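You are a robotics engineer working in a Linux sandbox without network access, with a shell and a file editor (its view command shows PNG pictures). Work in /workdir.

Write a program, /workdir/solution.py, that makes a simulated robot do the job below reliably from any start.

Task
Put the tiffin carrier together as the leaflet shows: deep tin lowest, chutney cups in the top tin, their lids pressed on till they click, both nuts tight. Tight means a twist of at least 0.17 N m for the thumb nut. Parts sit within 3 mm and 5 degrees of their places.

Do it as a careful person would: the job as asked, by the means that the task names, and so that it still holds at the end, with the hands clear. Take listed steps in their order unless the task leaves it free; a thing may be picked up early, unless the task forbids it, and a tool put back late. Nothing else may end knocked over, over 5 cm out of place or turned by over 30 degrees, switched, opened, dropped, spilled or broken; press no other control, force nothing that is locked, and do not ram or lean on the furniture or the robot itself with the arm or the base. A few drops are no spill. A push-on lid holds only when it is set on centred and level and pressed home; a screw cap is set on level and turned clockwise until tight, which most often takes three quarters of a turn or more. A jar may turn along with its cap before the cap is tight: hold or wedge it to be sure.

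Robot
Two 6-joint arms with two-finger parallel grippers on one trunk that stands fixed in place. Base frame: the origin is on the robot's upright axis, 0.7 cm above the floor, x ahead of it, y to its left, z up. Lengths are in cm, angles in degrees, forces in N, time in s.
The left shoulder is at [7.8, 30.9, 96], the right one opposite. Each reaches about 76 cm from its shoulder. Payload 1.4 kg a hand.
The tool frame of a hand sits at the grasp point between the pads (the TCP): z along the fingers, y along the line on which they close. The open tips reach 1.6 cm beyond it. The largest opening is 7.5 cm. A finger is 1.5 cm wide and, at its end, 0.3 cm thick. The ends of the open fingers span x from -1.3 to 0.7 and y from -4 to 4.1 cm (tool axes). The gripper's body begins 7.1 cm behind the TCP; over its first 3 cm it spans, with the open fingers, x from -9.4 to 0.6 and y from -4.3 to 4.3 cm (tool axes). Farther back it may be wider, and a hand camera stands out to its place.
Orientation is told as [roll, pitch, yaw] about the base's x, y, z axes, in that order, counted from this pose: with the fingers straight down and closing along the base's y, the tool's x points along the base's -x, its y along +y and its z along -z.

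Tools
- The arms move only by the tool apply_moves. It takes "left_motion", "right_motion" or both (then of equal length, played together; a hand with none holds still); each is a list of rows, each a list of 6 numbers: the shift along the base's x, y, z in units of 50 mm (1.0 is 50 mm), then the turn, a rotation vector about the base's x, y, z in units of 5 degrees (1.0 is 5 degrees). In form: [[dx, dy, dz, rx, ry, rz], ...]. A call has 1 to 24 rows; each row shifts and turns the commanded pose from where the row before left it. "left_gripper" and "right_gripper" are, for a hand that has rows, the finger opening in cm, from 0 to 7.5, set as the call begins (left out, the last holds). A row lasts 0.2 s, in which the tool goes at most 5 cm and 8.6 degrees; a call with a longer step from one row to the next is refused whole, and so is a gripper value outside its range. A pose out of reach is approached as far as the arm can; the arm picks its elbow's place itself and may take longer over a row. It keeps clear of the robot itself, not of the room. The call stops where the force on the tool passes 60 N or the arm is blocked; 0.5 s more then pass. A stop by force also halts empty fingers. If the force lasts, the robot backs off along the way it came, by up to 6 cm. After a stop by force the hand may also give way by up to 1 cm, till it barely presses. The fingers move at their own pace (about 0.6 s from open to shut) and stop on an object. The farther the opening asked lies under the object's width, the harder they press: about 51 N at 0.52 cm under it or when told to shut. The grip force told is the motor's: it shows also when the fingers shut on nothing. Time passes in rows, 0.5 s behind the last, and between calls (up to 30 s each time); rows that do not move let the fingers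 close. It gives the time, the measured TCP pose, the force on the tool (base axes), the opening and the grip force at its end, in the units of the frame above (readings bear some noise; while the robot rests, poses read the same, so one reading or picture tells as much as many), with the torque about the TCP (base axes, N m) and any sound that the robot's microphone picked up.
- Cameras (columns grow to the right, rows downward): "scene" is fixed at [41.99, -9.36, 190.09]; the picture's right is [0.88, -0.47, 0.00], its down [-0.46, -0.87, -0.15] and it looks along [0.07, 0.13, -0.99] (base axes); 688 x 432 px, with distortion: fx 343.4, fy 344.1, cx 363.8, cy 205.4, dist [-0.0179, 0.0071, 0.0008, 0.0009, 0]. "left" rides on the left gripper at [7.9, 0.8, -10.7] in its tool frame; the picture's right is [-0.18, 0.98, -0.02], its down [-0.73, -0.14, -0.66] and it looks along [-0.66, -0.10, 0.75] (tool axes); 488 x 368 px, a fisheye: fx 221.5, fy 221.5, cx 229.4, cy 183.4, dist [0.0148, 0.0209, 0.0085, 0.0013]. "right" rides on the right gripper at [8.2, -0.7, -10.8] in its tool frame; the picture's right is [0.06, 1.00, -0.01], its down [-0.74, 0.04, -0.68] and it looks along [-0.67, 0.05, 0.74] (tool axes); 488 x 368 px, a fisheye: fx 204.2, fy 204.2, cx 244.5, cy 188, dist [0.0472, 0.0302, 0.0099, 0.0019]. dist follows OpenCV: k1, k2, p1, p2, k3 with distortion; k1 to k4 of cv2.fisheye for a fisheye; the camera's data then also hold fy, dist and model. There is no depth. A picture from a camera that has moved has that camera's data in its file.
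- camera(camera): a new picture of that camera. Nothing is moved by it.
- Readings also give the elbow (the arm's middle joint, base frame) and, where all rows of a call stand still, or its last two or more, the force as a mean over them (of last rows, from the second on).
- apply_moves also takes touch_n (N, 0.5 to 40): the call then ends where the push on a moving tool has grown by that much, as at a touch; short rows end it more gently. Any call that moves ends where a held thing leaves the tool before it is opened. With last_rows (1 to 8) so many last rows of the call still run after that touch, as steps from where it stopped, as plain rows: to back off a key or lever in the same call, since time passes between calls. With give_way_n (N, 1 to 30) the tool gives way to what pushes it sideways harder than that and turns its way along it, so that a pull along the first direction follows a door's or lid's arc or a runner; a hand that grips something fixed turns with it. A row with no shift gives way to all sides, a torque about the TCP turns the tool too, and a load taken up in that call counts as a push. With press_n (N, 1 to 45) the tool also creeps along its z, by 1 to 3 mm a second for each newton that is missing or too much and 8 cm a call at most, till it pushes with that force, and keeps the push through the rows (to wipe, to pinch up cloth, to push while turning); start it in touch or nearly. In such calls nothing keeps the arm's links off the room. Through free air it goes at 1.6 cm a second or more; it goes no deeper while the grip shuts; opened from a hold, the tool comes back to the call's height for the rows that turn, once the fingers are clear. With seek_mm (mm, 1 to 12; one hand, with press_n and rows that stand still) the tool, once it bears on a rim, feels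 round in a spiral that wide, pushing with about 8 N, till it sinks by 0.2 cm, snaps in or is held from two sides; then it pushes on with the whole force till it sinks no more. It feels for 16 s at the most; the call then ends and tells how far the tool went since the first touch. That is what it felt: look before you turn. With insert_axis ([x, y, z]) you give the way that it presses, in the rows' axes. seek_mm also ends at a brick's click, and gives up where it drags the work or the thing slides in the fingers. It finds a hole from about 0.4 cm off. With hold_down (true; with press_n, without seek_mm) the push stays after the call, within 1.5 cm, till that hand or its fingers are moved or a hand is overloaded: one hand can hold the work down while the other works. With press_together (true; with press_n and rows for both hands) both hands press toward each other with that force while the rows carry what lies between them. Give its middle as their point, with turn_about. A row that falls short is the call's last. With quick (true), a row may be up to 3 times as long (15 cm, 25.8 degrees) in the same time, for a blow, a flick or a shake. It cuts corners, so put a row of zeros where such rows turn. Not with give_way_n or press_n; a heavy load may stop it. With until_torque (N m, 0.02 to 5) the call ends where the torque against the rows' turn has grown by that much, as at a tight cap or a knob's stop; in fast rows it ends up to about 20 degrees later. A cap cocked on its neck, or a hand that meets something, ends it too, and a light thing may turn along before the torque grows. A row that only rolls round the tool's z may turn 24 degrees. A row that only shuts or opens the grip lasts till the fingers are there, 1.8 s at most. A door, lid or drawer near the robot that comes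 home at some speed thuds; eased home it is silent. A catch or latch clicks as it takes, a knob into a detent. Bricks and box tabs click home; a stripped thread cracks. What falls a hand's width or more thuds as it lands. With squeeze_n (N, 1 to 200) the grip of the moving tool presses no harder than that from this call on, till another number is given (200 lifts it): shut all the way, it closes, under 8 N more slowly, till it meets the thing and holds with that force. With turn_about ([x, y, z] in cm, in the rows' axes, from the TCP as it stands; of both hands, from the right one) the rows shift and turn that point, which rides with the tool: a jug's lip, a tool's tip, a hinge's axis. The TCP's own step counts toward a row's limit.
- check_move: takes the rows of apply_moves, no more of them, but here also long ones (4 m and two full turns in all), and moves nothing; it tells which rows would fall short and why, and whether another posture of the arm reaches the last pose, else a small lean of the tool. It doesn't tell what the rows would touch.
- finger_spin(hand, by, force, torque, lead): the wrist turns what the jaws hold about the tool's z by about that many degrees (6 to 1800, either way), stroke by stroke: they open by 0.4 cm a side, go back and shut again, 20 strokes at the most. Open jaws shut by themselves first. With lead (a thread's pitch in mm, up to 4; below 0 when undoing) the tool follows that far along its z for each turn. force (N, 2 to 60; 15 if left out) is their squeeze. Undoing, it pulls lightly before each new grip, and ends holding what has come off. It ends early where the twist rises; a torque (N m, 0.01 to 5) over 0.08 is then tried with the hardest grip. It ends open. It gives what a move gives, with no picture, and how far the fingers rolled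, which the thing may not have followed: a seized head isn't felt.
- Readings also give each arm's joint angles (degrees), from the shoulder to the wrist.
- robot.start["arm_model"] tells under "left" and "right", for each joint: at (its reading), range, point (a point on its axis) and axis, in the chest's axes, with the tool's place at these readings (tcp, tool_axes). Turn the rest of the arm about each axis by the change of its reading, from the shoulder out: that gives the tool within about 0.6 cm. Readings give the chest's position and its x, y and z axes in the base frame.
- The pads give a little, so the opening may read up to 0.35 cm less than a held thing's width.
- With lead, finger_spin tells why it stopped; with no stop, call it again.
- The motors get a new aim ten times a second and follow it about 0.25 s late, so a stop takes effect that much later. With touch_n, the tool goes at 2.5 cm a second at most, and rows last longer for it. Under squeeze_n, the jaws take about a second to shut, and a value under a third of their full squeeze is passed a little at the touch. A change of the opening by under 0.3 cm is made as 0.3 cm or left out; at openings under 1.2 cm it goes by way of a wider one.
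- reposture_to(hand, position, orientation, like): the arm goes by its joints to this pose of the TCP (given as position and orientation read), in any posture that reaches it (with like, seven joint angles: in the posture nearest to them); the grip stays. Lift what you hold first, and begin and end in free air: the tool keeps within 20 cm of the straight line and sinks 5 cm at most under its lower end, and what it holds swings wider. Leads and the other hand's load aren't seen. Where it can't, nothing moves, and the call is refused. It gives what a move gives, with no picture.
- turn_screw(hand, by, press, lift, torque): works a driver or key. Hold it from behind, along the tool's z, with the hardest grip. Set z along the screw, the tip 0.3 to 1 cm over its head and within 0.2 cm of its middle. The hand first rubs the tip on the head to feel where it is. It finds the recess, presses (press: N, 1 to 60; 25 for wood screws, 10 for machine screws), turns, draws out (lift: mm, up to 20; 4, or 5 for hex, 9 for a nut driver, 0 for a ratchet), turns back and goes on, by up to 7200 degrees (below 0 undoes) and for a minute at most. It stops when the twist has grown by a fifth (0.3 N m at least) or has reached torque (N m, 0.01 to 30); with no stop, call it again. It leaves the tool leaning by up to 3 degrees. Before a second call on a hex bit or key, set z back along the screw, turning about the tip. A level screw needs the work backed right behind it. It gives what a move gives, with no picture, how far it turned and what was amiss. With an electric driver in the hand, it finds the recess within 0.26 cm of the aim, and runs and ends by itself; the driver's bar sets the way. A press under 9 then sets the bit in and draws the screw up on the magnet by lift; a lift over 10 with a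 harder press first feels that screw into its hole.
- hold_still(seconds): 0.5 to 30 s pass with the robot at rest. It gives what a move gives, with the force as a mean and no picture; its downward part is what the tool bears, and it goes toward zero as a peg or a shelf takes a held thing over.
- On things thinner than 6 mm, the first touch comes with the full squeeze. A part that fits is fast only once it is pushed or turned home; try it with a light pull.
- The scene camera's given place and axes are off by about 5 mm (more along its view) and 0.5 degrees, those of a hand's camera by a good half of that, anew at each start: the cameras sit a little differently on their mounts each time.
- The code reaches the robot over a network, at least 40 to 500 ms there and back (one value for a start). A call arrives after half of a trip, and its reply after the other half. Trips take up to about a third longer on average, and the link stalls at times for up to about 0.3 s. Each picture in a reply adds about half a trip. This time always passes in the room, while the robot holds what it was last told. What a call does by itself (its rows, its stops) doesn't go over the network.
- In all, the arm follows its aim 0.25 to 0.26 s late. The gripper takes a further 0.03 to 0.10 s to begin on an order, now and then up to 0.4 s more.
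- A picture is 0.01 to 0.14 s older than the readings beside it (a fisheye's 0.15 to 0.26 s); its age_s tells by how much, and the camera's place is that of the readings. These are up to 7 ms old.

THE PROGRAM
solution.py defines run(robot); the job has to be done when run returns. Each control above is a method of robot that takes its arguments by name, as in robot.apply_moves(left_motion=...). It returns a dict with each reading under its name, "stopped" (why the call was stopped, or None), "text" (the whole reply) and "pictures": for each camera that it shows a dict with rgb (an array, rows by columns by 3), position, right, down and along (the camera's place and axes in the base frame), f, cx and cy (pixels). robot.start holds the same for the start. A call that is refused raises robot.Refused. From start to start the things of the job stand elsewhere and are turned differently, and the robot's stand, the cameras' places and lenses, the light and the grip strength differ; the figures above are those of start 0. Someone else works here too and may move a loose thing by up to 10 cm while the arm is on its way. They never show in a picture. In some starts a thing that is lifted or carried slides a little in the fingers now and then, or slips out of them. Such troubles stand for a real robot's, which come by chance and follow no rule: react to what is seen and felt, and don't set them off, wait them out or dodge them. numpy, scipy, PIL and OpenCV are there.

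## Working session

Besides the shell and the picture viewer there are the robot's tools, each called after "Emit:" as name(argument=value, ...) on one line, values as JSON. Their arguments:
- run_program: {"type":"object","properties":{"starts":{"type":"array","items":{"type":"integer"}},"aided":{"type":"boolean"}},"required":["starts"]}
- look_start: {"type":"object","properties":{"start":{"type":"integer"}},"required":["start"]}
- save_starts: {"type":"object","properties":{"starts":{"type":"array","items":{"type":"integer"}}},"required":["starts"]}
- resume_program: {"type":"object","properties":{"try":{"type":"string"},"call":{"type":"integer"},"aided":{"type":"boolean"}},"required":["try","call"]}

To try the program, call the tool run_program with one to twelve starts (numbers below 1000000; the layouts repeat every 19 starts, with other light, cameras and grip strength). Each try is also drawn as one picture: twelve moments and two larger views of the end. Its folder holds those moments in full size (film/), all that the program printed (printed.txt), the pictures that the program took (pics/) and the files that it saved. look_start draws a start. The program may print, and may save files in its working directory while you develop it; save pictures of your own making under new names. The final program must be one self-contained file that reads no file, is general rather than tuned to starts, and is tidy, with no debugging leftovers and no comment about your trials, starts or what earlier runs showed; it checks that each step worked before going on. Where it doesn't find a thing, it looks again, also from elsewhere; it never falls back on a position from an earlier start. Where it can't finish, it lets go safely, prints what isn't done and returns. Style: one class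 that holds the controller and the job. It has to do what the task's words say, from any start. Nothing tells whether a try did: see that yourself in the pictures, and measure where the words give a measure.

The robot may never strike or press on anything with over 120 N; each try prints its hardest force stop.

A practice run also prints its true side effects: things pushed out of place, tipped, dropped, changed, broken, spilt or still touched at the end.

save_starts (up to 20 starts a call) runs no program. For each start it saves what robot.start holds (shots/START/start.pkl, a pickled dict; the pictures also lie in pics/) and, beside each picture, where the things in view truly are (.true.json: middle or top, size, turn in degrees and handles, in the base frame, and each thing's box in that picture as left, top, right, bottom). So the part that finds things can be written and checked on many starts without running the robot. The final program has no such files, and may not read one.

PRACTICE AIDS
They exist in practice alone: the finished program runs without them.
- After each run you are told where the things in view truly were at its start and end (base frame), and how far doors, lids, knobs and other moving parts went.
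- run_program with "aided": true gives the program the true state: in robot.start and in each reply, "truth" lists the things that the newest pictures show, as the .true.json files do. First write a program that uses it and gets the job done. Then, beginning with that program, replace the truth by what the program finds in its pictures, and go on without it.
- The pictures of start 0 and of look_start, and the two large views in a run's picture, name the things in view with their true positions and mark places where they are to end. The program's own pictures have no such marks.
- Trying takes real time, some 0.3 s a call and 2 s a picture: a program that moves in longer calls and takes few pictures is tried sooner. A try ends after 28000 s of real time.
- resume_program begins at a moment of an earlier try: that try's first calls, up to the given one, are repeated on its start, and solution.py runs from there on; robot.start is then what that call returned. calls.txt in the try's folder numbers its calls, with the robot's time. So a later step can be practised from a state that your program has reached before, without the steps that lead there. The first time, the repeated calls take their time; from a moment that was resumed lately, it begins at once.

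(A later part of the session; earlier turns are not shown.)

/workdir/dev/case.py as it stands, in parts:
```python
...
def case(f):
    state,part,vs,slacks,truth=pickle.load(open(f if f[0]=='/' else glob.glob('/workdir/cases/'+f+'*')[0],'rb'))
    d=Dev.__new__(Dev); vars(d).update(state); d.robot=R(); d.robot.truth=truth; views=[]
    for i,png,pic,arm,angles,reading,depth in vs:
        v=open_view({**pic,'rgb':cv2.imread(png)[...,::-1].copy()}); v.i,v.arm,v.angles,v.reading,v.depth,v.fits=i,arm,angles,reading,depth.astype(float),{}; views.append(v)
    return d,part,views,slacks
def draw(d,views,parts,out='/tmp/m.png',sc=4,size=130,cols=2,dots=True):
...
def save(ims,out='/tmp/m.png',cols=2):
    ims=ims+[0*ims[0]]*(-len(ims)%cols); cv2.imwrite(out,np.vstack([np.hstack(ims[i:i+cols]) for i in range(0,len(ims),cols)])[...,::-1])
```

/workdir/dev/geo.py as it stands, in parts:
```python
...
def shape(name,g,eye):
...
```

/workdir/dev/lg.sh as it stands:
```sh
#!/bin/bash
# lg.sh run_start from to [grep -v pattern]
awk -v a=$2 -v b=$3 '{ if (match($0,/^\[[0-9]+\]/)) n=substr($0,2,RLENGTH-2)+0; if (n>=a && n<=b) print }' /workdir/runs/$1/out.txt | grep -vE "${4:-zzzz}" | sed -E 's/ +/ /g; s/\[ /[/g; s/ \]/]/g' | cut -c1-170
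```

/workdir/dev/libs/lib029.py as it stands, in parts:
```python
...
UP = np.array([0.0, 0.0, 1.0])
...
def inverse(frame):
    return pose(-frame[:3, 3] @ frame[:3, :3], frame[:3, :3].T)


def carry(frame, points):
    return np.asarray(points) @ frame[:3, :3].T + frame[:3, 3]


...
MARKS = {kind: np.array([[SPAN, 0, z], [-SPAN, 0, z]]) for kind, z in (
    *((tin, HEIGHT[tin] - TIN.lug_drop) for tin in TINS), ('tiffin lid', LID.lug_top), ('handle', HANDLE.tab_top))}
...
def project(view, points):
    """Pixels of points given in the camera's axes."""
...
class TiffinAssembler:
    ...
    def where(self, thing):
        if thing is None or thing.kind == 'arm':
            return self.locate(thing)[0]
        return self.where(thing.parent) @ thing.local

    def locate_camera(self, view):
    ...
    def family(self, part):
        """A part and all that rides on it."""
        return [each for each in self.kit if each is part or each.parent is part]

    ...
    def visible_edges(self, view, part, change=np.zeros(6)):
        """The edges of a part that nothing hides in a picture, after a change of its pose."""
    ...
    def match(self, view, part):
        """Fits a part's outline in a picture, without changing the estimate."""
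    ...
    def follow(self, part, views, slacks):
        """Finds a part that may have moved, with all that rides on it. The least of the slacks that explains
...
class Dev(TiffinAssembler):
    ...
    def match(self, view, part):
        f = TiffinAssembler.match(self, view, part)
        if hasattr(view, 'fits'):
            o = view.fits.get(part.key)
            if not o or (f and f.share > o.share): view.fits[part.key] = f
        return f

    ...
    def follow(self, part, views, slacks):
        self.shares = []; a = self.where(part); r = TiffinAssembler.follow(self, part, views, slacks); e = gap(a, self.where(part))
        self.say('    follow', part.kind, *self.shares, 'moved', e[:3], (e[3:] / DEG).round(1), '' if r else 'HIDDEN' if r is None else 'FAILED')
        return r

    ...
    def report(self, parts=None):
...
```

View /tmp/m.png

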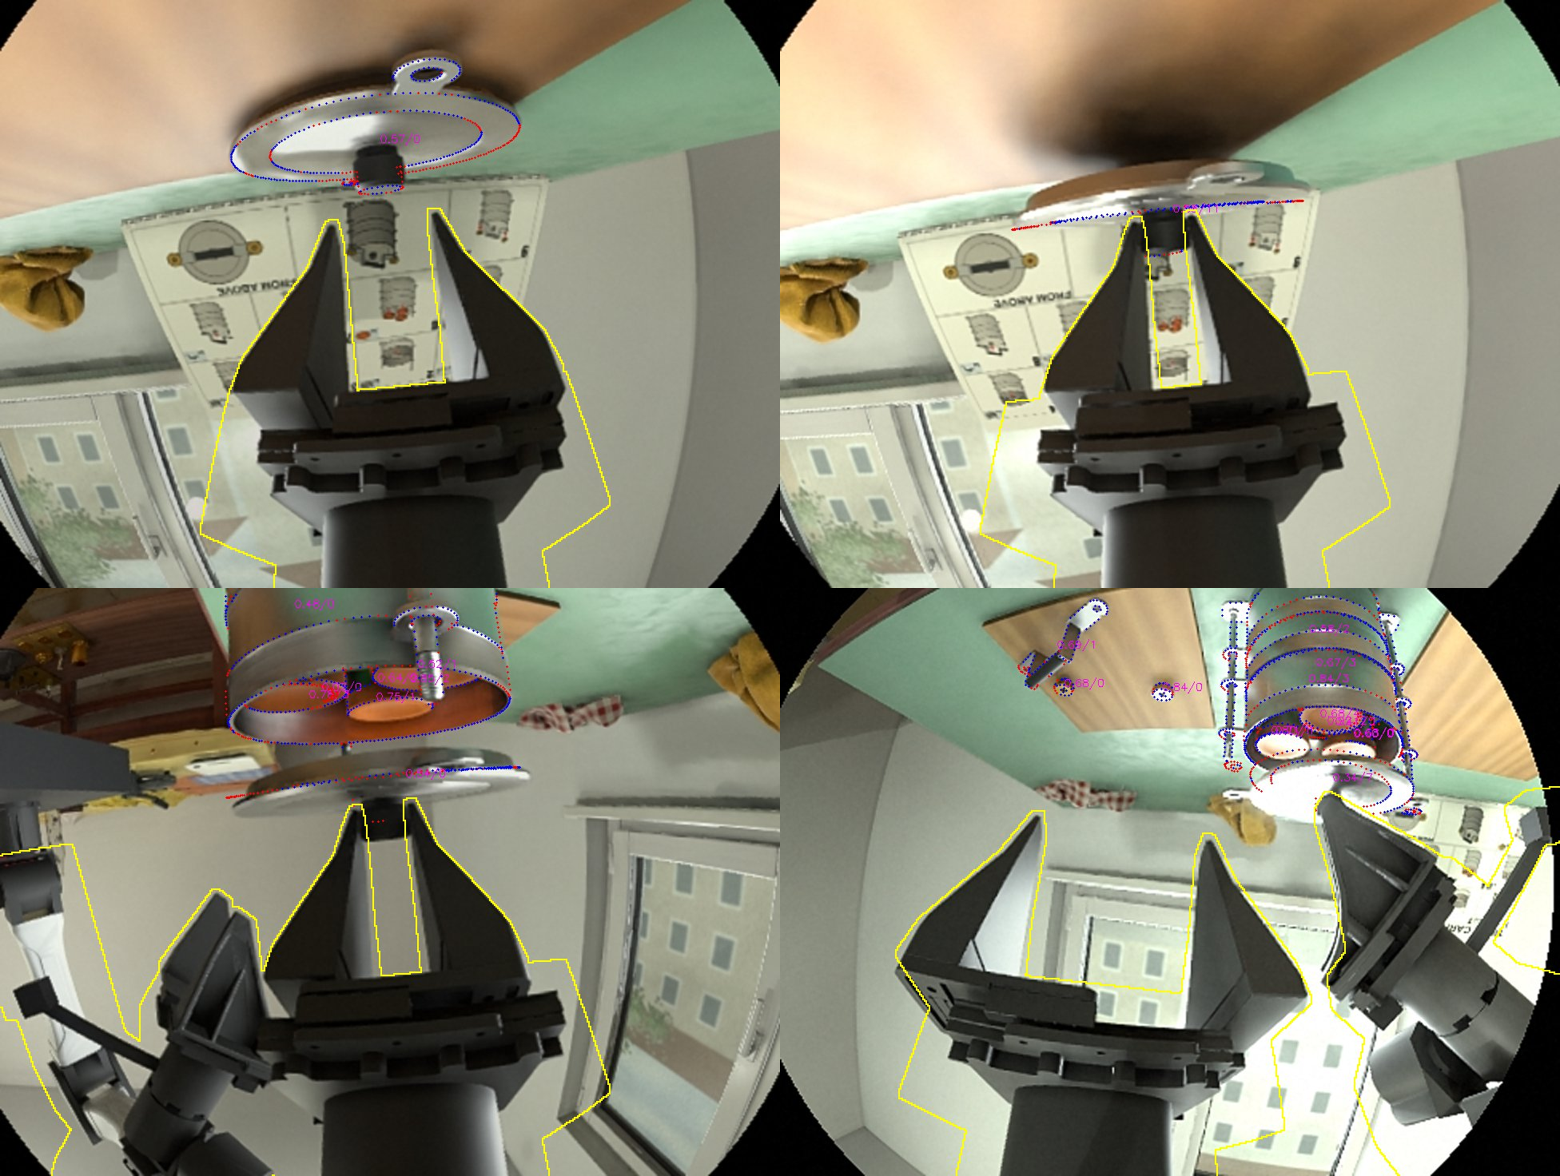

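```bash
cd /workdir/dev; cat > ins.py <<'EOF'
"""ins.py RUNPREFIX : attempts per insertion"""
import sys,re,glob,collections
R=collections.defaultdict(list)
for f in sorted(glob.glob('/workdir/runs/%s*/out.txt'%sys.argv[1])):
    st=f.split('start')[1].split('/')[0]; plans=[]; cur=None; last=''
    for l in open(f):
        m=re.match(r'\[(\d+)\] plan (.*?) \d+ (\w+) cost ([\d.]+) tilt (\d+)',l)
        if m:
            if not plans or plans[0][3]!=m[1]: plans=[]
            plans.append((float(m[4]),m[3][0]+m[5],m[2],m[1])); cur=None
        m=re.match(r'\[(\d+)\] +seat error (.*?) \[',l)
        if m and plans and m[2]==plans[0][2]:
            if cur is None: cur=[st,min(plans)[1],-1,m[1]]; R[m[2]].append(cur)
            cur[2]+=1
        if 'STEP' in l: plans=[]
for k,v in R.items(): print(k+':',' '.join('%s:%s=%d%s'%(a,b,n,'@'+c if n>2+(k=='nut') else '') for a,b,n,c in v))
EOF
python ins.py 029
```

```text
deep tin: 39:r30=3@265 40:l25=2 41:l18=4@319 42:l18=1 42:r18=2 47:l30=2 50:l30=3@212 52:l18=11@374 53:l37=13@224 53:l25=2
shallow tin: 39:l37=9@372 40:r25=13@359 40:r18=2 41:l18=3@470 42:l18=2 47:l30=6@356 50:l25=9@338 52:l18=13@655 52:l18=2 53:l18=13@774 53:l18=2
top tin: 39:l49=2 40:l30=2 41:l18=2 42:l18=2 47:l43=13@549 47:l37=6@970 50:l37=13@550 50:l25=2 52:l25=2 53:l37=3@1215
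cup: 39:r10=2 39:r37=4@805 39:r49=2 40:r10=2 40:r37=3@995 40:r18=2 41:r18=2 41:r37=2 41:r54=2 42:r10=2 42:r37=2 42:r0=2 47:r25=2 47:r43=2 47:l54=2 50:r25=2 50:r37=2 50:l43=2 52:r0=2 52:r37=2 52:r0=2 53:r10=2 53:r37=2 53:r10=2
cup lid: 39:r10=2 39:r30=2 39:r25=2 40:r18=2 40:r25=11@1256 40:r18=2 41:r18=2 41:r37=3@970 41:l43=4@1085 42:r10=2 42:r30=13@924 42:r30=13@1349 42:r30=11@1756 42:r0=2 47:r25=13@1334 47:r25=3@1755 47:r37=2 47:r54=2 50:r25=8@1287 50:r37=13@1524 50:r37=3@1923 50:l43=2 52:r10=2 52:r37=3@1600 52:r0=2 53:r10=9@1521 53:r37=9@1786 53:r10=2
tiffin lid: 39:l54=13@1265 39:l37=2 40:l25=2 41:l25=2 42:l49=2 47:l54=2 50:l43=2 52:l30=2 53:l49=2
handle: 39:r25=2 40:r41=2 41:r41=2 42:r41=2 47:r41=2 50:r41=2 52:r18=2 53:r18=2
nut: 39:r25=4@1849 39:r18=4@2068 40:r25=4@1779 40:r18=4@2018 40:r49=8@2122 41:l37=4@1371 41:r25=5@1580 42:r25=5@2339 42:r25=4@2568 47:r43=7@2294 47:r25=4@2600 50:r43=4@2290 50:r30=8@2498 52:r18=6@1969 52:r0=4@2231 53:r25=4@2292 53:r18=4@2519
```

```bash
cd /workdir; dev/lg.sh 029_start53 95 250 'follow (cup|nut|handle)|lower .* of 0.00' | cut -c1-130; echo; dev/lg.sh 029_start40 330 385 'follow (cup|nut|handle)|lower .* of 0.00' | cut -c1-130
```

```text
[100] follow frame 0.75/445 moved [-0. -0.01 0.01] [0. 0. 0.] 
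[112] shut 0.48 56.4
[115] follow frame 0.76/344 moved [0.06 -0.29 -0.04] [-0.6 -0.2 -0.4] 
[118] follow frame 0.70/428 0.66/391 moved [0.01 -0.03 -0.01] [-0. -0.1 0.] 
[131] lower -0.09 of 1.50 in 13 calls miss [-0.07 -0.] lag [-0.89 -0.5 0.19]
[136] follow frame 0.74/441 moved [-0.08 0.08 -0.03] [-0. 0.4 0.4] 
[137] CHECKPOINT 02
[137] STEP 3 thread ['deep tin'] t=187
[137] plan deep tin 3 left cost 2.4 tilt 37 0.4s
[142] follow deep tin 0.60/457 0.62/466 moved [-0.03 0.01 0.01] [0.2 0. 0.] 
[151] follow deep tin 0.61/492 0.61/490 moved [0. 0.01 0.] [-0.1 -0.1 0.2] 
[162] shut 0.32 56.2
[165] follow deep tin 0.64/246 0.65/232 moved [0.16 -0.12 0.03] [0. -0. 1.6] 
[172] follow deep tin 0.67/356 0.69/304 moved [0.11 -0.05 -0.06] [0.2 0. 0.7] 
[172] follow frame 0.68/605 0.68/544 moved [0.01 -0.02 -0.02] [0.1 -0.1 -0.2] 
[184] follow deep tin 0.57/440 0.57/424 moved [0.01 -0.02 0.] [0.1 0.2 0.8] 
[184] follow frame 0.68/639 0.68/641 moved [-0. -0. -0.01] [0. -0. 0.] 
[206] lower 2.55 of 2.40 in 22 calls miss [0.02 0.06 0.03 0.06] lag [-0.29 0.34 -0.27]
[221] lower -0.36 of 0.15 in 15 calls miss [0.16 0.14 0.17 0.14] lag [-0.14 0.34 0.9]
[224] follow frame 0.42/580 0.54/459 0.52/554 moved [0.45 0.07 0.03] [-0. 0.1 -2.3] 
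[224] follow deep tin 0.57/474 0.58/465 moved [0.03 0.04 -0.01] [-0. -0.2 0.2] 
[224] seat error deep tin [0.63 0.37] z/s 1.31
[224] deep tin true [42.7, -6.4, 78.1] 82.0 2 err [1.38 -0.1 -0.42] yaw -0.4 tilt 1.4
[224] frame true [42.7, -6.3, 81.9] -99.0 1 err [1.69 -0.18 -0.43] yaw -1.7 tilt 0.1
[229] follow deep tin 0.54/450 0.57/444 0.57/440 0.58/442 moved [0.07 -0. -0.02] [0. 0. 2.4] 
[229] follow frame 0.44/562 0.69/611 moved [-0.51 0.07 -0.] [-0. -0. 1.7] 
[245] lower 0.00 of 2.40 in 16 calls miss [-0.06 0.06 -0.05 0.06] lag [-0.34 0.26 0.21]
[248] follow frame 0.65/613 0.65/558 moved [0.03 0.03 -0.] [-0. -0. -0.1] 
[248] follow deep tin 0.56/459 0.55/457 moved [-0. -0.01 0.01] [-0.1 -0.1 0.1] 
[248] seat error deep tin [0.19 10.26] z/s 11.47
[248] deep tin true [42.3, -6.3, 87.9] 79.0 1 err [1.43 -0.13 -0.33] yaw 1.9 tilt 0.3
[248] frame true [42.5, -6.2, 81.8] -99.0 0 err [1.4 -0.18 -0.33] yaw -0.1 tilt 0.0

[340] follow shallow tin 0.61/606 0.61/602 moved [0. -0. -0.01] [-0.1 0.4 0.1] 
[340] follow frame 0.50/787 0.47/724 moved [-0.03 0.04 0.01] [0. -0. 0.2] 
[356] lower 0.30 of 2.40 in 16 calls miss [0.53 0.36 0.49 0.37] lag [0.55 0.46 1.02]
[359] follow frame 0.38/729 0.35/580 0.44/633 moved [0.05 0.1 0.01] [-0. 0. 0.9] 
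[359] follow shallow tin 0.58/583 0.31/562 moved [-0.01 -0.01 -0.01] [0.2 0.1 -0.] 
[359] seat error shallow tin [0.55 7.17] z/s 12.90
[359] shallow tin true [43.4, -5.1, 89.4] -99.0 3 err [0.34 0.41 0.12] yaw 1.3 tilt 2.0
[359] frame true [42.9, -5.2, 82.2] -97.0 1 err [0.4 0.3 0.27] yaw 0.5 tilt 0.3
[363] follow shallow tin 0.59/598 0.60/589 moved [0.02 -0.01 -0.01] [-0. -0.2 -0.2] 
[363] follow frame 0.52/770 0.51/793 moved [-0.08 -0.02 0.] [0. -0. 0.1] 
```

```bash
cd /workdir/dev; cat > att.py <<'EOF'
"""att.py RUN from to : one line per insertion attempt"""
import sys,re,numpy as np
def nums(s): return [float(x) for x in re.findall(r'-?\d+\.?\d*(?:e[-+]\d+)?',s)]
for run,a,b in zip(*[iter(sys.argv[1:])]*3):
    low='';T=[];F={}; print(run)
    for l in open('/workdir/runs/%s/out.txt'%run):
        m=re.match(r'\[(\d+)\] +(.*)',l)
        if not m or not int(a)<=int(m[1])<=int(b): continue
        s=m[2]
        if s.startswith('lower'):
            n=nums(s)
            if n[1]>0: low+='low %.2f/%.2f n%d miss %.2f '%(n[0],n[1],n[2],np.abs(n[3:-3]).max())
        elif s.startswith('follow'):
            k=s.split()[1]=='frame'; F.setdefault(k,[]).append(max(float(x) for x in re.findall(r'(\d\.\d\d)/',s)))
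        elif s.startswith('seat error'): se=nums(s[s.index('['):]); T=[]
        elif ' true ' in s and low:
            T.append(np.array(nums(s[s.index('['):])))
            if len(T)==2:
                p,f=T; print(m[1],low,'| se %.2f %.2f | relerr %s yawerr %.1f | tilt %d/%.1f ftilt %d dyaw %d | sh'%(*se[:2],' '.join('%.2f'%x for x in p[5:8]-f[5:8]),p[8]-f[8],p[4],p[9],f[4],(p[3]-f[3]+90)%180-90),*F.get(False,[])[-2:],'f',*F.get(True,[])[-2:]); low='';F={}
EOF
python att.py 029_start53 160 600 029_start40 300 700 029_start52 600 950
```

```text
029_start53
224 low 2.55/2.40 n22 miss 0.06 low -0.36/0.15 n15 miss 0.17  | se 0.63 0.37 | relerr -0.31 0.08 0.01 yawerr 1.3 | tilt 2/1.4 ftilt 1 dyaw 1 | sh 0.57 0.58 f 0.68 0.54
248 low 0.00/2.40 n16 miss 0.06  | se 0.19 10.26 | relerr 0.03 0.05 0.00 yawerr 2.0 | tilt 1/0.3 ftilt 0 dyaw -2 | sh 0.58 0.56 f 0.69 0.65
279 low 0.00/2.40 n20 miss 0.18  | se 0.20 10.29 | relerr 0.02 -0.02 0.04 yawerr 2.1 | tilt 1/0.8 ftilt 0 dyaw -2 | sh 0.59 0.59 f 0.67 0.65
307 low -0.08/2.40 n21 miss 0.22  | se 0.22 10.28 | relerr 0.01 0.03 -0.06 yawerr 2.8 | tilt 1/0.7 ftilt 0 dyaw -3 | sh 0.64 0.58 f 0.69 0.67
333 low -0.04/2.40 n19 miss 0.27  | se 0.23 10.32 | relerr -0.07 -0.02 -0.03 yawerr 2.2 | tilt 1/0.8 ftilt 0 dyaw -2 | sh 0.59 0.56 f 0.67 0.68
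359 low -0.05/2.40 n19 miss 0.26  | se 0.25 10.34 | relerr 0.02 0.08 -0.02 yawerr 3.1 | tilt 1/0.6 ftilt 0 dyaw -3 | sh 0.6 0.58 f 0.67 0.68
381 low -0.08/2.40 n15 miss 0.23  | se 0.20 10.34 | relerr -0.02 0.00 -0.02 yawerr 3.0 | tilt 1/0.7 ftilt 0 dyaw -3 | sh 0.58 0.56 f 0.67 0.66
402 low -0.05/2.40 n14 miss 0.54  | se 0.59 10.37 | relerr -0.03 -0.03 0.00 yawerr 2.3 | tilt 2/2.0 ftilt 0 dyaw -2 | sh 0.58 0.62 f 0.67 0.68
424 low -0.05/2.40 n15 miss 0.45  | se 0.45 10.39 | relerr 0.01 0.01 0.01 yawerr 2.7 | tilt 1/1.3 ftilt 0 dyaw -3 | sh 0.57 0.6 f 0.67 0.67
452 low -0.06/2.40 n19 miss 0.30  | se 0.28 10.32 | relerr -0.01 0.05 -0.03 yawerr 3.2 | tilt 1/1.3 ftilt 0 dyaw -3 | sh 0.58 0.57 f 0.65 0.66
478 low -0.09/2.40 n18 miss 0.37  | se 0.41 10.34 | relerr 0.06 0.03 -0.02 yawerr 2.6 | tilt 1/1.2 ftilt 0 dyaw -3 | sh 0.57 0.61 f 0.65 0.66
501 low -0.09/2.40 n16 miss 0.32  | se 0.30 10.35 | relerr 0.01 0.04 -0.01 yawerr 3.1 | tilt 1/1.2 ftilt 0 dyaw -3 | sh 0.57 0.58 f 0.65 0.66
526 low -0.05/2.40 n17 miss 0.33  | se 0.36 10.38 | relerr -0.07 0.05 0.01 yawerr 0.9 | tilt 1/0.5 ftilt 0 dyaw -2 | sh 0.56 0.59 f 0.65 0.64
552 low -0.12/2.40 n19 miss 0.10  | se 0.23 10.36 | relerr -0.10 0.10 0.01 yawerr 1.9 | tilt 1/0.5 ftilt 0 dyaw -2 | sh 0.61 0.59 f 0.67 0.66
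029_start40
359 low 0.30/2.40 n16 miss 0.53  | se 0.55 7.17 | relerr -0.06 0.11 -0.15 yawerr 0.8 | tilt 3/2.0 ftilt 1 dyaw -2 | sh 0.61 0.58 f 0.5 0.44
390 low 1.49/2.40 n24 miss 0.38  | se 0.28 5.86 | relerr -0.01 0.08 -0.18 yawerr 0.8 | tilt 2/1.3 ftilt 1 dyaw 0 | sh 0.6 0.56 f 0.52 0.48
409 low 0.14/2.40 n15 miss 0.24  | se 0.22 5.88 | relerr -0.03 0.08 -0.14 yawerr 0.3 | tilt 2/1.0 ftilt 1 dyaw 0 | sh 0.56 f 0.52
427 low 0.17/2.40 n14 miss 0.19  | se 0.18 5.99 | relerr 0.02 0.02 -0.15 yawerr -0.1 | tilt 2/2.0 ftilt 1 dyaw 0 | sh 0.53 f 0.52
444 low 0.22/2.40 n13 miss 0.10  | se 0.18 5.90 | relerr -0.10 0.05 -0.21 yawerr 0.8 | tilt 1/0.5 ftilt 0 dyaw 0 | sh 0.56 f 0.54
464 low 0.11/2.40 n16 miss 0.45  | se 0.23 5.93 | relerr -0.12 -0.04 0.00 yawerr 0.5 | tilt 2/1.8 ftilt 2 dyaw 0 | sh 0.42 f 0.44
484 low 0.17/2.40 n16 miss 0.14  | se 0.24 5.95 | relerr -0.11 -0.03 -0.18 yawerr 0.6 | tilt 1/0.9 ftilt 1 dyaw 0 | sh 0.53 f 0.52
505 low 0.29/2.40 n17 miss 0.40  | se 0.30 5.88 | relerr -0.13 -0.05 -0.07 yawerr 1.6 | tilt 3/2.1 ftilt 2 dyaw -1 | sh 0.48 f 0.49
527 low 0.12/2.40 n18 miss 0.11  | se 0.26 5.90 | relerr 0.01 0.02 -0.21 yawerr 0.8 | tilt 1/0.9 ftilt 1 dyaw 0 | sh 0.54 f 0.59
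549 low 0.17/2.40 n18 miss 0.31  | se 0.16 5.88 | relerr 0.03 0.07 -0.12 yawerr 0.1 | tilt 2/1.5 ftilt 1 dyaw 0 | sh 0.51 f 0.55
567 low 0.07/2.40 n14 miss 0.06  | se 0.25 5.88 | relerr 0.02 -0.03 -0.23 yawerr 1.1 | tilt 0/0.4 ftilt 0 dyaw 0 | sh 0.55 f 0.57
589 low 0.20/2.40 n18 miss 0.52  | se 0.28 5.89 | relerr -0.04 -0.07 -0.01 yawerr 1.5 | tilt 2/1.7 ftilt 2 dyaw -1 | sh 0.55 f 0.53
606 low 0.10/2.40 n13 miss 0.45  | se 0.24 5.90 | relerr 0.04 0.00 -0.13 yawerr 0.3 | tilt 1/1.0 ftilt 1 dyaw 0 | sh 0.57 f 0.56
626 low 0.13/2.40 n16 miss 0.19  | se 0.27 6.00 | relerr 0.07 -0.05 -0.16 yawerr -0.4 | tilt 2/1.7 ftilt 1 dyaw 0 | sh 0.52 f 0.53
029_start52
655 low 1.37/2.40 n22 miss 0.01  | se 0.21 5.96 | relerr 0.01 0.13 0.08 yawerr 0.8 | tilt 2/1.7 ftilt 0 dyaw 0 | sh 0.69 0.68 f 0.64 0.61
670 low 0.09/2.40 n11 miss 0.07  | se 0.11 5.96 | relerr 0.05 0.07 0.09 yawerr 0.4 | tilt 0/0.5 ftilt 0 dyaw 0 | sh 0.68 f 0.6
687 low 0.08/2.40 n13 miss 0.05  | se 0.14 5.97 | relerr -0.01 0.14 0.03 yawerr 0.5 | tilt 1/0.5 ftilt 0 dyaw 0 | sh 0.68 f 0.61
705 low 0.11/2.40 n14 miss 0.07  | se 0.10 5.96 | relerr -0.01 0.11 0.03 yawerr 0.3 | tilt 1/0.6 ftilt 0 dyaw 0 | sh 0.68 f 0.59
725 low 0.08/2.40 n16 miss 0.07  | se 0.08 5.95 | relerr -0.04 0.13 0.10 yawerr 0.3 | tilt 0/0.5 ftilt 0 dyaw 0 | sh 0.68 f 0.58
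746 low 0.09/2.40 n17 miss 0.01  | se 0.13 5.97 | relerr -0.03 0.11 0.03 yawerr 0.6 | tilt 1/0.7 ftilt 0 dyaw 0 | sh 0.68 f 0.6
763 low 0.12/2.40 n13 miss 0.08  | se 0.07 5.97 | relerr -0.03 0.01 0.03 yawerr 0.2 | tilt 1/0.9 ftilt 0 dyaw 0 | sh 0.67 f 0.6
782 low 0.55/2.40 n15 miss 0.10  | se 0.14 5.96 | relerr -0.03 0.09 0.08 yawerr 0.7 | tilt 3/3.1 ftilt 0 dyaw 0 | sh 0.66 f 0.58
796 low 0.24/2.40 n10 miss 0.03  | se 0.11 5.98 | relerr -0.02 0.17 0.07 yawerr 1.4 | tilt 1/1.7 ftilt 0 dyaw -1 | sh 0.67 f 0.56
809 low 0.02/2.40 n9 miss 0.07  | se 0.17 6.01 | relerr -0.09 0.21 0.09 yawerr 0.8 | tilt 1/0.2 ftilt 0 dyaw 0 | sh 0.66 f 0.57
833 low 0.17/2.40 n20 miss 0.04  | se 0.09 5.97 | relerr -0.02 0.18 0.03 yawerr 0.2 | tilt 1/0.8 ftilt 0 dyaw 0 | sh 0.66 f 0.56
853 low -0.03/2.40 n16 miss 0.09  | se 0.05 6.01 | relerr -0.07 0.14 0.09 yawerr 0.0 | tilt 0/0.1 ftilt 0 dyaw 0 | sh 0.67 f 0.56
869 low 0.13/2.40 n12 miss 0.15  | se 0.14 5.97 | relerr -0.09 0.06 0.03 yawerr 0.3 | tilt 1/0.6 ftilt 0 dyaw 0 | sh 0.65 f 0.54
888 low 0.06/2.40 n15 miss 0.08  | se 0.15 5.98 | relerr 0.01 0.12 0.04 yawerr 0.5 | tilt 1/0.5 ftilt 0 dyaw 0 | sh 0.66 f 0.56
```

```bash
cd /workdir/dev; python ins.py 02[0-8] | grep -E "tin|cup lid" | cut -c1-700;  python att.py 029_start47 290 760 029_start50 270 620 029_start52 310 582 | cut -c1-140
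```

```text
029_start47
356 low 0.31/2.40 n15 miss 0.30  | se 0.27 7.11 | relerr -0.04 -0.02 -0.23 yawerr -1.9 | tilt 3/1.9 ftilt 0 dyaw 2 | sh 0.66 0.66 f 0.68 0.6
379 low 0.31/2.40 n16 miss 0.39  | se 0.26 7.18 | relerr -0.16 0.09 -0.18 yawerr -2.9 | tilt 3/1.8 ftilt 0 dyaw 2 | sh 0.64 0.65 f 0.7 0.65
402 low 0.18/2.40 n16 miss 0.19  | se 0.22 7.13 | relerr -0.11 0.02 -0.15 yawerr -0.8 | tilt 2/0.9 ftilt 0 dyaw 1 | sh 0.63 0.66 f 0.67 0.68
422 low 0.22/2.40 n12 miss 0.26  | se 0.22 7.11 | relerr 0.00 0.01 -0.18 yawerr -1.2 | tilt 2/1.3 ftilt 0 dyaw 1 | sh 0.66 0.67 f 0.67 0.67
472 low 2.39/2.40 n25 miss 0.11 low 0.05/0.15 n15 miss 0.21  | se 0.11 0.10 | relerr -0.04 0.09 -0.16 yawerr -0.4 | tilt 2/1.2 ftilt 0 dyaw 
549 low 0.25/2.40 n15 miss 0.34  | se 0.26 2.41 | relerr -0.13 0.02 -0.14 yawerr -2.3 | tilt 2/1.9 ftilt 0 dyaw 2 | sh 0.68 0.66 f 0.45 0.47
572 low 0.11/2.40 n16 miss 0.20  | se 0.27 2.39 | relerr -0.07 0.01 -0.15 yawerr -2.8 | tilt 1/0.7 ftilt 0 dyaw 3 | sh 0.69 0.68 f 0.49 0.46
594 low -0.04/2.40 n15 miss 0.22  | se 0.32 2.56 | relerr -0.08 0.06 -0.13 yawerr -2.1 | tilt 2/1.1 ftilt 0 dyaw 2 | sh 0.71 0.69 f 0.48 0.4
617 low 0.14/2.40 n16 miss 0.30  | se 0.33 2.40 | relerr -0.16 0.12 -0.17 yawerr -2.9 | tilt 2/1.0 ftilt 0 dyaw 3 | sh 0.68 0.69 f 0.48 0.48
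642 low 0.12/2.40 n18 miss 0.32  | se 0.39 2.42 | relerr -0.12 -0.01 -0.11 yawerr -2.7 | tilt 2/1.6 ftilt 0 dyaw 3 | sh 0.69 0.68 f 0.46 0.4
663 low 0.07/2.40 n14 miss 0.17  | se 0.21 2.43 | relerr -0.08 0.06 -0.15 yawerr -2.0 | tilt 1/0.9 ftilt 0 dyaw 2 | sh 0.68 0.67 f 0.44 0.47
688 low 0.16/2.40 n18 miss 0.25  | se 0.31 2.41 | relerr -0.08 0.10 -0.20 yawerr -3.2 | tilt 2/1.4 ftilt 0 dyaw 3 | sh 0.69 0.65 f 0.46 0.45
707 low -0.05/2.40 n12 miss 0.24  | se 0.36 2.58 | relerr -0.07 0.10 -0.13 yawerr -1.9 | tilt 2/1.4 ftilt 0 dyaw 2 | sh 0.66 0.7 f 0.44 0.44
727 low -0.08/2.40 n13 miss 0.11  | se 0.27 2.58 | relerr -0.04 0.09 -0.13 yawerr -2.2 | tilt 2/1.1 ftilt 0 dyaw 2 | sh 0.69 0.67 f 0.46 0.4
754 low 0.20/2.40 n19 miss 0.38  | se 0.30 2.41 | relerr -0.08 0.04 -0.19 yawerr -3.1 | tilt 2/1.2 ftilt 0 dyaw 3 | sh 0.68 0.68 f 0.44 0.45
029_start50
338 low 1.43/2.40 n20 miss 0.04  | se 0.05 5.71 | relerr -0.10 0.10 -0.14 yawerr 0.1 | tilt 2/1.7 ftilt 0 dyaw 0 | sh 0.61 0.56 f 0.6 0.59
354 low -0.02/2.40 n12 miss 0.07  | se 0.07 5.71 | relerr -0.04 0.18 -0.09 yawerr 0.1 | tilt 0/0.3 ftilt 0 dyaw 0 | sh 0.57 f 0.57
374 low 0.13/2.40 n16 miss 0.08  | se 0.02 5.69 | relerr -0.06 -0.01 -0.13 yawerr 0.0 | tilt 1/0.7 ftilt 0 dyaw 0 | sh 0.58 f 0.58
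388 low 0.17/2.40 n10 miss 0.02  | se 0.05 5.64 | relerr -0.15 -0.02 -0.19 yawerr 0.0 | tilt 1/0.7 ftilt 0 dyaw 0 | sh 0.57 f 0.56
404 low 0.11/2.40 n12 miss 0.15  | se 0.04 5.65 | relerr -0.05 0.08 -0.19 yawerr -0.1 | tilt 1/0.4 ftilt 0 dyaw 0 | sh 0.57 f 0.56
419 low -0.07/2.40 n11 miss 0.09  | se 0.04 5.73 | relerr -0.10 0.07 -0.09 yawerr 0.0 | tilt 1/0.6 ftilt 0 dyaw 0 | sh 0.62 f 0.56
440 low 0.19/2.40 n17 miss 0.14  | se 0.05 5.69 | relerr -0.05 0.04 -0.16 yawerr -0.2 | tilt 1/0.5 ftilt 0 dyaw 0 | sh 0.56 f 0.59
473 low 2.58/2.40 n17 miss 0.11 low 0.10/0.15 n12 miss 0.07  | se 0.12 -0.07 | relerr -0.05 0.02 -0.12 yawerr -0.3 | tilt 0/0.6 ftilt 0 dyaw
550 low 0.29/2.40 n18 miss 0.38  | se 0.34 2.29 | relerr 0.00 -0.05 -0.12 yawerr -1.9 | tilt 1/1.4 ftilt 1 dyaw 2 | sh 0.66 0.67 f 0.46 0.46
570 low 0.16/2.40 n13 miss 0.15  | se 0.19 2.28 | relerr -0.12 0.02 -0.07 yawerr -1.8 | tilt 1/0.6 ftilt 0 dyaw 2 | sh 0.64 0.66 f 0.47 0.46
597 low 0.10/2.40 n20 miss 0.22  | se 0.21 2.40 | relerr -0.17 0.10 -0.05 yawerr -1.8 | tilt 1/1.0 ftilt 0 dyaw 2 | sh 0.63 0.64 f 0.47 0.45
029_start52
374 low 1.26/2.40 n20 miss 0.06  | se 0.16 9.47 | relerr 0.04 0.11 0.08 yawerr 0.6 | tilt 2/1.5 ftilt 0 dyaw 0 | sh 0.74 0.67 f 0.61 0.6
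416 low 2.51/2.40 n22 miss 0.08 low -0.27/0.15 n16 miss 0.08  | se 0.15 1.16 | relerr -0.09 0.10 0.02 yawerr 0.4 | tilt 6/6.5 ftilt 0 dyaw 0
428 low 0.85/1.31 n8 miss 0.15  | se 0.12 0.78 | relerr 0.05 0.13 0.07 yawerr 0.4 | tilt 5/4.5 ftilt 0 dyaw 0 | sh 0.64 f 0.6
440 low 0.48/0.93 n8 miss 0.09  | se 0.13 0.77 | relerr 0.05 0.15 0.08 yawerr 0.3 | tilt 4/4.4 ftilt 0 dyaw 0 | sh 0.61 f 0.61
452 low 0.51/0.92 n8 miss 0.10  | se 0.15 0.74 | relerr -0.02 0.07 0.05 yawerr 0.2 | tilt 4/4.4 ftilt 0 dyaw 0 | sh 0.62 f 0.61
464 low 0.49/0.89 n8 miss 0.11  | se 0.15 0.71 | relerr 0.08 0.06 0.03 yawerr 0.0 | tilt 4/4.2 ftilt 0 dyaw 0 | sh 0.62 f 0.63
476 low 0.41/0.86 n8 miss 0.08  | se 0.34 0.62 | relerr -0.09 0.24 0.04 yawerr -0.1 | tilt 4/3.4 ftilt 0 dyaw 0 | sh 0.62 f 0.65
496 low -0.05/2.40 n12 miss 0.06  | se 0.23 10.60 | relerr 0.15 0.21 0.02 yawerr 0.4 | tilt 1/0.5 ftilt 0 dyaw 0 | sh 0.72 0.67 f 0.58 0.55
525 low -0.08/2.40 n18 miss 0.08  | se 0.24 10.64 | relerr 0.04 0.07 0.08 yawerr 0.9 | tilt 1/0.5 ftilt 0 dyaw -1 | sh 0.71 0.7 f 0.6 0.6
574 low 2.57/2.40 n21 miss 0.06 low 0.05/0.15 n19 miss 0.07  | se 0.10 0.03 | relerr 0.05 0.07 0.04 yawerr -0.1 | tilt 0/0.2 ftilt 0 dyaw 0 
```

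```bash
cd /workdir/dev; export OMP_NUM_THREADS=1; (python replay.py 029_start47 480 575 'tin|frame' &  python replay.py 029_start53 137 310 'tin|frame'; wait; python replay.py 029_start50 481 572 'tin|frame' & python replay.py 029_start52 582 690 'tin|frame'; wait ) 2>&1 | tail -5; ls ../cases | grep 029 | tr '\n' ' ' | sed 's/029_start//g; s/.pkl//g'; ./lg.sh 029_start47 549 549 follow;  ./lg.sh 029_start50 550 550 follow
```

```text
028_start5_0292_frame 028_start5_0292_toptin 028_start5_0299_frame 028_start5_0299_toptin 028_start7_0290_frame 028_start7_0290_shallowtin 028_start7_0297_frame 028_start7_0297_shallowtin 47_0485_toptin 47_0495_toptin 47_0512_toptin 47_0517_frame 47_0517_toptin 47_0531_frame 47_0531_toptin 47_0549_frame 47_0549_toptin 47_0553_frame 47_0553_toptin 47_0572_frame 47_0572_toptin 50_0486_toptin 50_0495_toptin 50_0511_toptin 50_0516_frame 50_0516_toptin 50_0529_frame 50_0529_toptin 50_0550_frame 50_0550_toptin 50_0554_frame 50_0554_toptin 50_0570_frame 50_0570_toptin 52_0589_shallowtin 52_0599_shallowtin 52_0614_shallowtin 52_0620_frame 52_0620_shallowtin 52_0630_frame 52_0630_shallowtin 52_0655_frame 52_0655_shallowtin 52_0670_frame 52_0670_shallowtin 52_0687_frame 52_0687_shallowtin 53_0142_deeptin 53_0151_deeptin 53_0165_deeptin 53_0172_deeptin 53_0172_frame 53_0184_deeptin 53_0184_frame 53_0224_deeptin 53_0224_frame 53_0229_deeptin 53_0229_frame 53_0248_deeptin 53_0248_frame 53_0256_deeptin 53_0256_frame 53_0279_deeptin 53_0279_frame 53_0283_deeptin 53_0283_frame 53_0307_deeptin 53_0307_frame [549] seat error top tin [0.26 2.41] z/s 11.89
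[549] top tin true [53.0, -4.3, 88.2] -88.0 2 err [-0.51 0.05 0.24] yaw -1.5 tilt 1.9
[549] frame true [52.6, -4.2, 81.5] -90.0 0 err [-0.38 0.03 0.38] yaw 0.8 tilt 0.2
[550] seat error top tin [0.34 2.29] z/s 11.86
[550] top tin true [50.7, 0.7, 88.1] -86.0 1 err [0.22 0.1 -0.62] yaw -1.6 tilt 1.4
[550] frame true [50.4, 0.9, 81.7] -88.0 1 err [0.22 0.15 -0.5] yaw 0.3 tilt 0.2
```

```bash
cd /workdir/dev; export OMP_NUM_THREADS=1; cat > t45.py <<'EOF'
"""t45.py sc size cases : overlay of the load and the carrier after follow"""
from case import *
import sys
ims=[]
for f in sys.argv[3:]:
    d,p,vs,sl=case(f); d.follow(p,vs,sl); L=[a.load for a in d.arms if a.load]; d.report(L+[d.frame]); print('scale',d.scale)
    for v in vs:
        ims+=draw(d,[v],L*8+d.family(d.frame),None,int(sys.argv[1]),int(sys.argv[2]))
save(ims,cols=2)
EOF
python t45.py 3 230 029_start47_0553_frame 029_start53_0283_frame
```

```text
[0]     follow frame 0.49/604 0.46/565 0.46/565 moved [-0.01  0.01 -0.  ] [-0.   0.   0.1] 
[0] top tin     true [52.4, -3.9, 88.8] -88.0 1 err [-0.49  0.05  0.24] yaw -1.6 tilt 0.7
[0] frame       true [52.6, -4.1, 81.5] -90.0 0 err [-0.38 -0.07  0.38] yaw 0.8 tilt 0.2
scale 1.026446421576648
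[0]     follow frame 0.69/594 0.69/592 moved [ 0.   -0.01 -0.  ] [ 0.  -0.  -0.1] 
[0] deep tin    true [42.1, -5.8, 88.5] 79.0 1 err [ 1.37 -0.13 -0.27] yaw 2.0 tilt 1.6
[0] frame       true [42.5, -6.2, 81.8] -99.0 0 err [ 1.41 -0.17 -0.34] yaw -0.2 tilt 0.0
scale 0.9740469990264443
```

View /tmp/m.png

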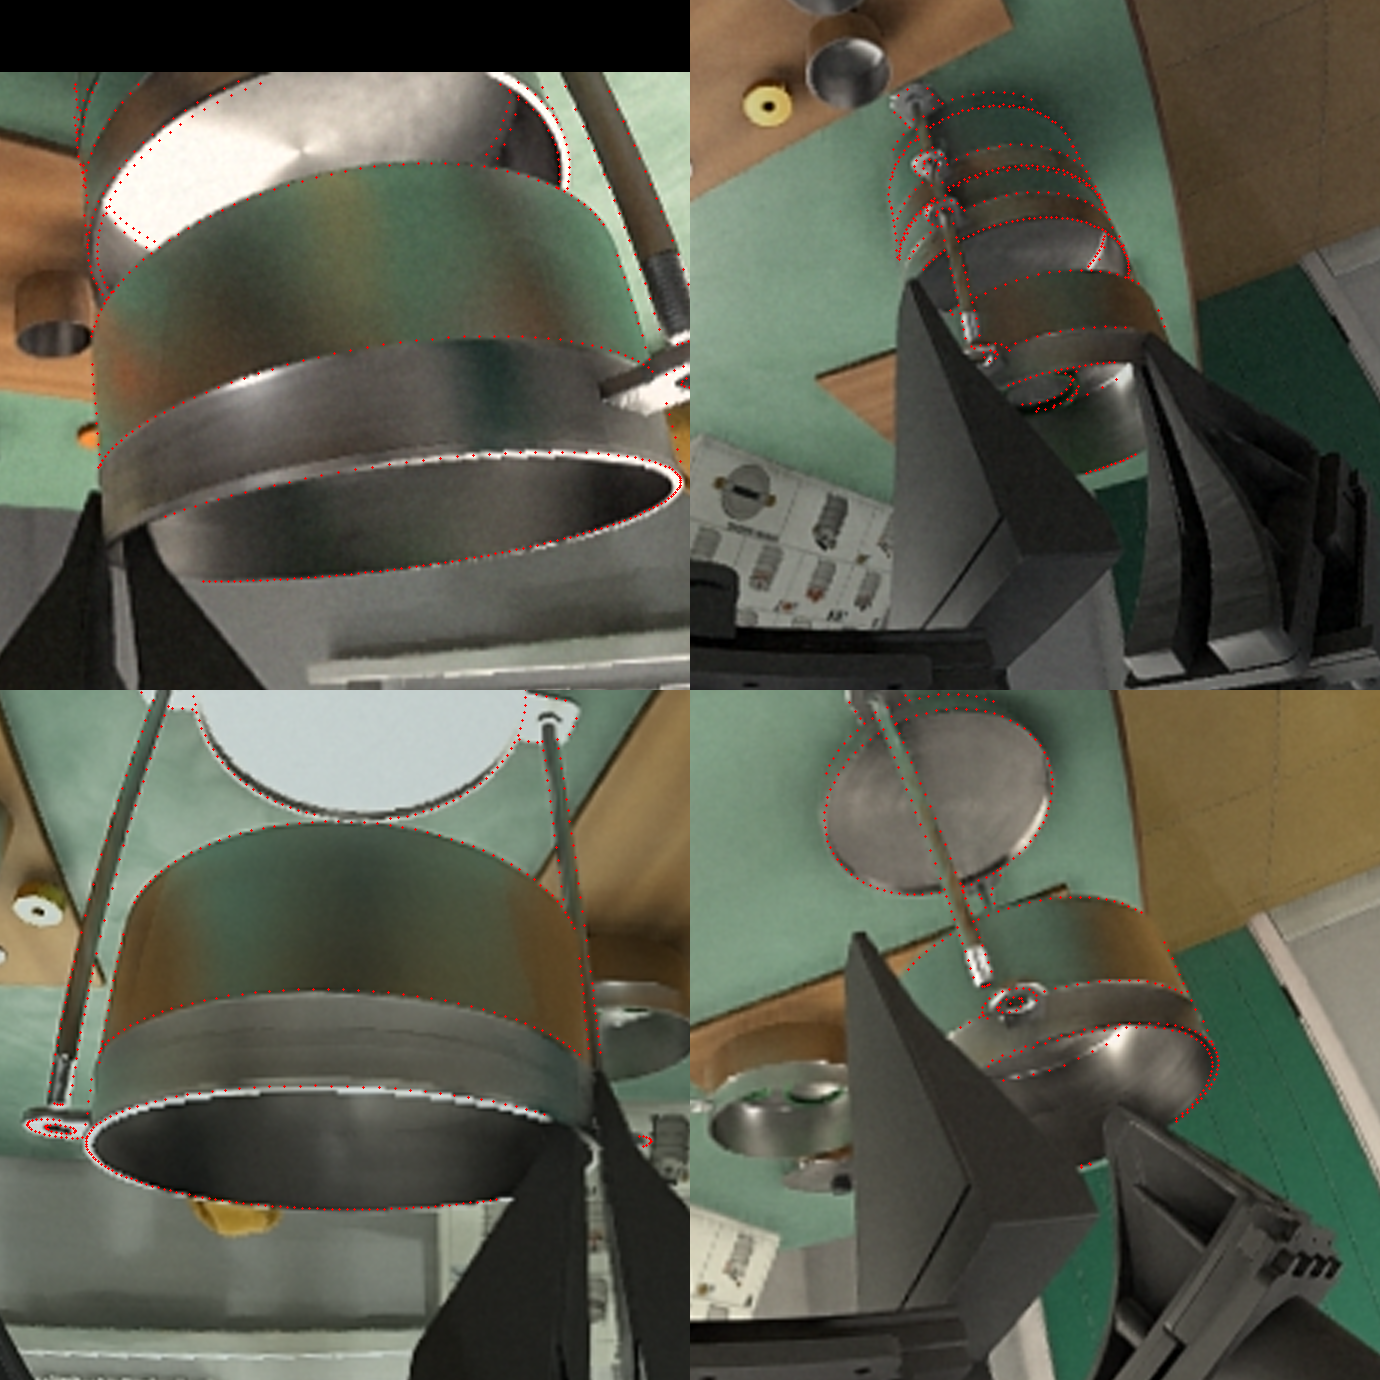

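```bash
cd /workdir/dev; export OMP_NUM_THREADS=1; cat > t46.py <<'EOF'
"""t46.py sc size cases : zoom on the lugs of the load"""
from case import *
import sys
ims=[]; sc,size=int(sys.argv[1]),int(sys.argv[2])
for f in sys.argv[3:]:
    d,p,vs,sl=case(f); d.follow(p,vs,sl); L=[a.load for a in d.arms if a.load] or [p]; d.report(L+[d.frame])
    for v in vs:
        cam=d.locate_camera(v)[0]; im=cv2.resize(v.rgb,None,fx=sc,fy=sc,interpolation=cv2.INTER_CUBIC)
        for q in L+[d.frame]:
            fr=inverse(cam)@d.where(q); e=d.visible_edges(v,q)
            for x in project(v,carry(fr,d.scale*e.points)): cv2.circle(im,tuple(np.round((x+.5)*sc-.5).astype(int).tolist()),1,(255,0,0) if q is L[0] else (0,0,255),-1)
        e=d.visible_edges(v,L[0]); h=size*sc//2; im=np.pad(im,((h,h),(h,h),(0,0)))
        for m in MARKS[L[0].kind]:
            if np.sum(e.ends&(e.points[:,0]*m[0]>0))>15:
                c=(project(v,carry(inverse(cam)@d.where(L[0]),d.scale*(m-0.7*UP)))*sc).astype(int).clip(0,[v.rgb.shape[1]*sc,v.rgb.shape[0]*sc]); ims.append(im[c[1]:c[1]+2*h,c[0]:c[0]+2*h])
save(ims,cols=3)
EOF
python t46.py 8 48 029_start53_0283_frame 029_start52_0630_frame 029_start50_0554_frame >/dev/null
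```

```text
(no output)
```

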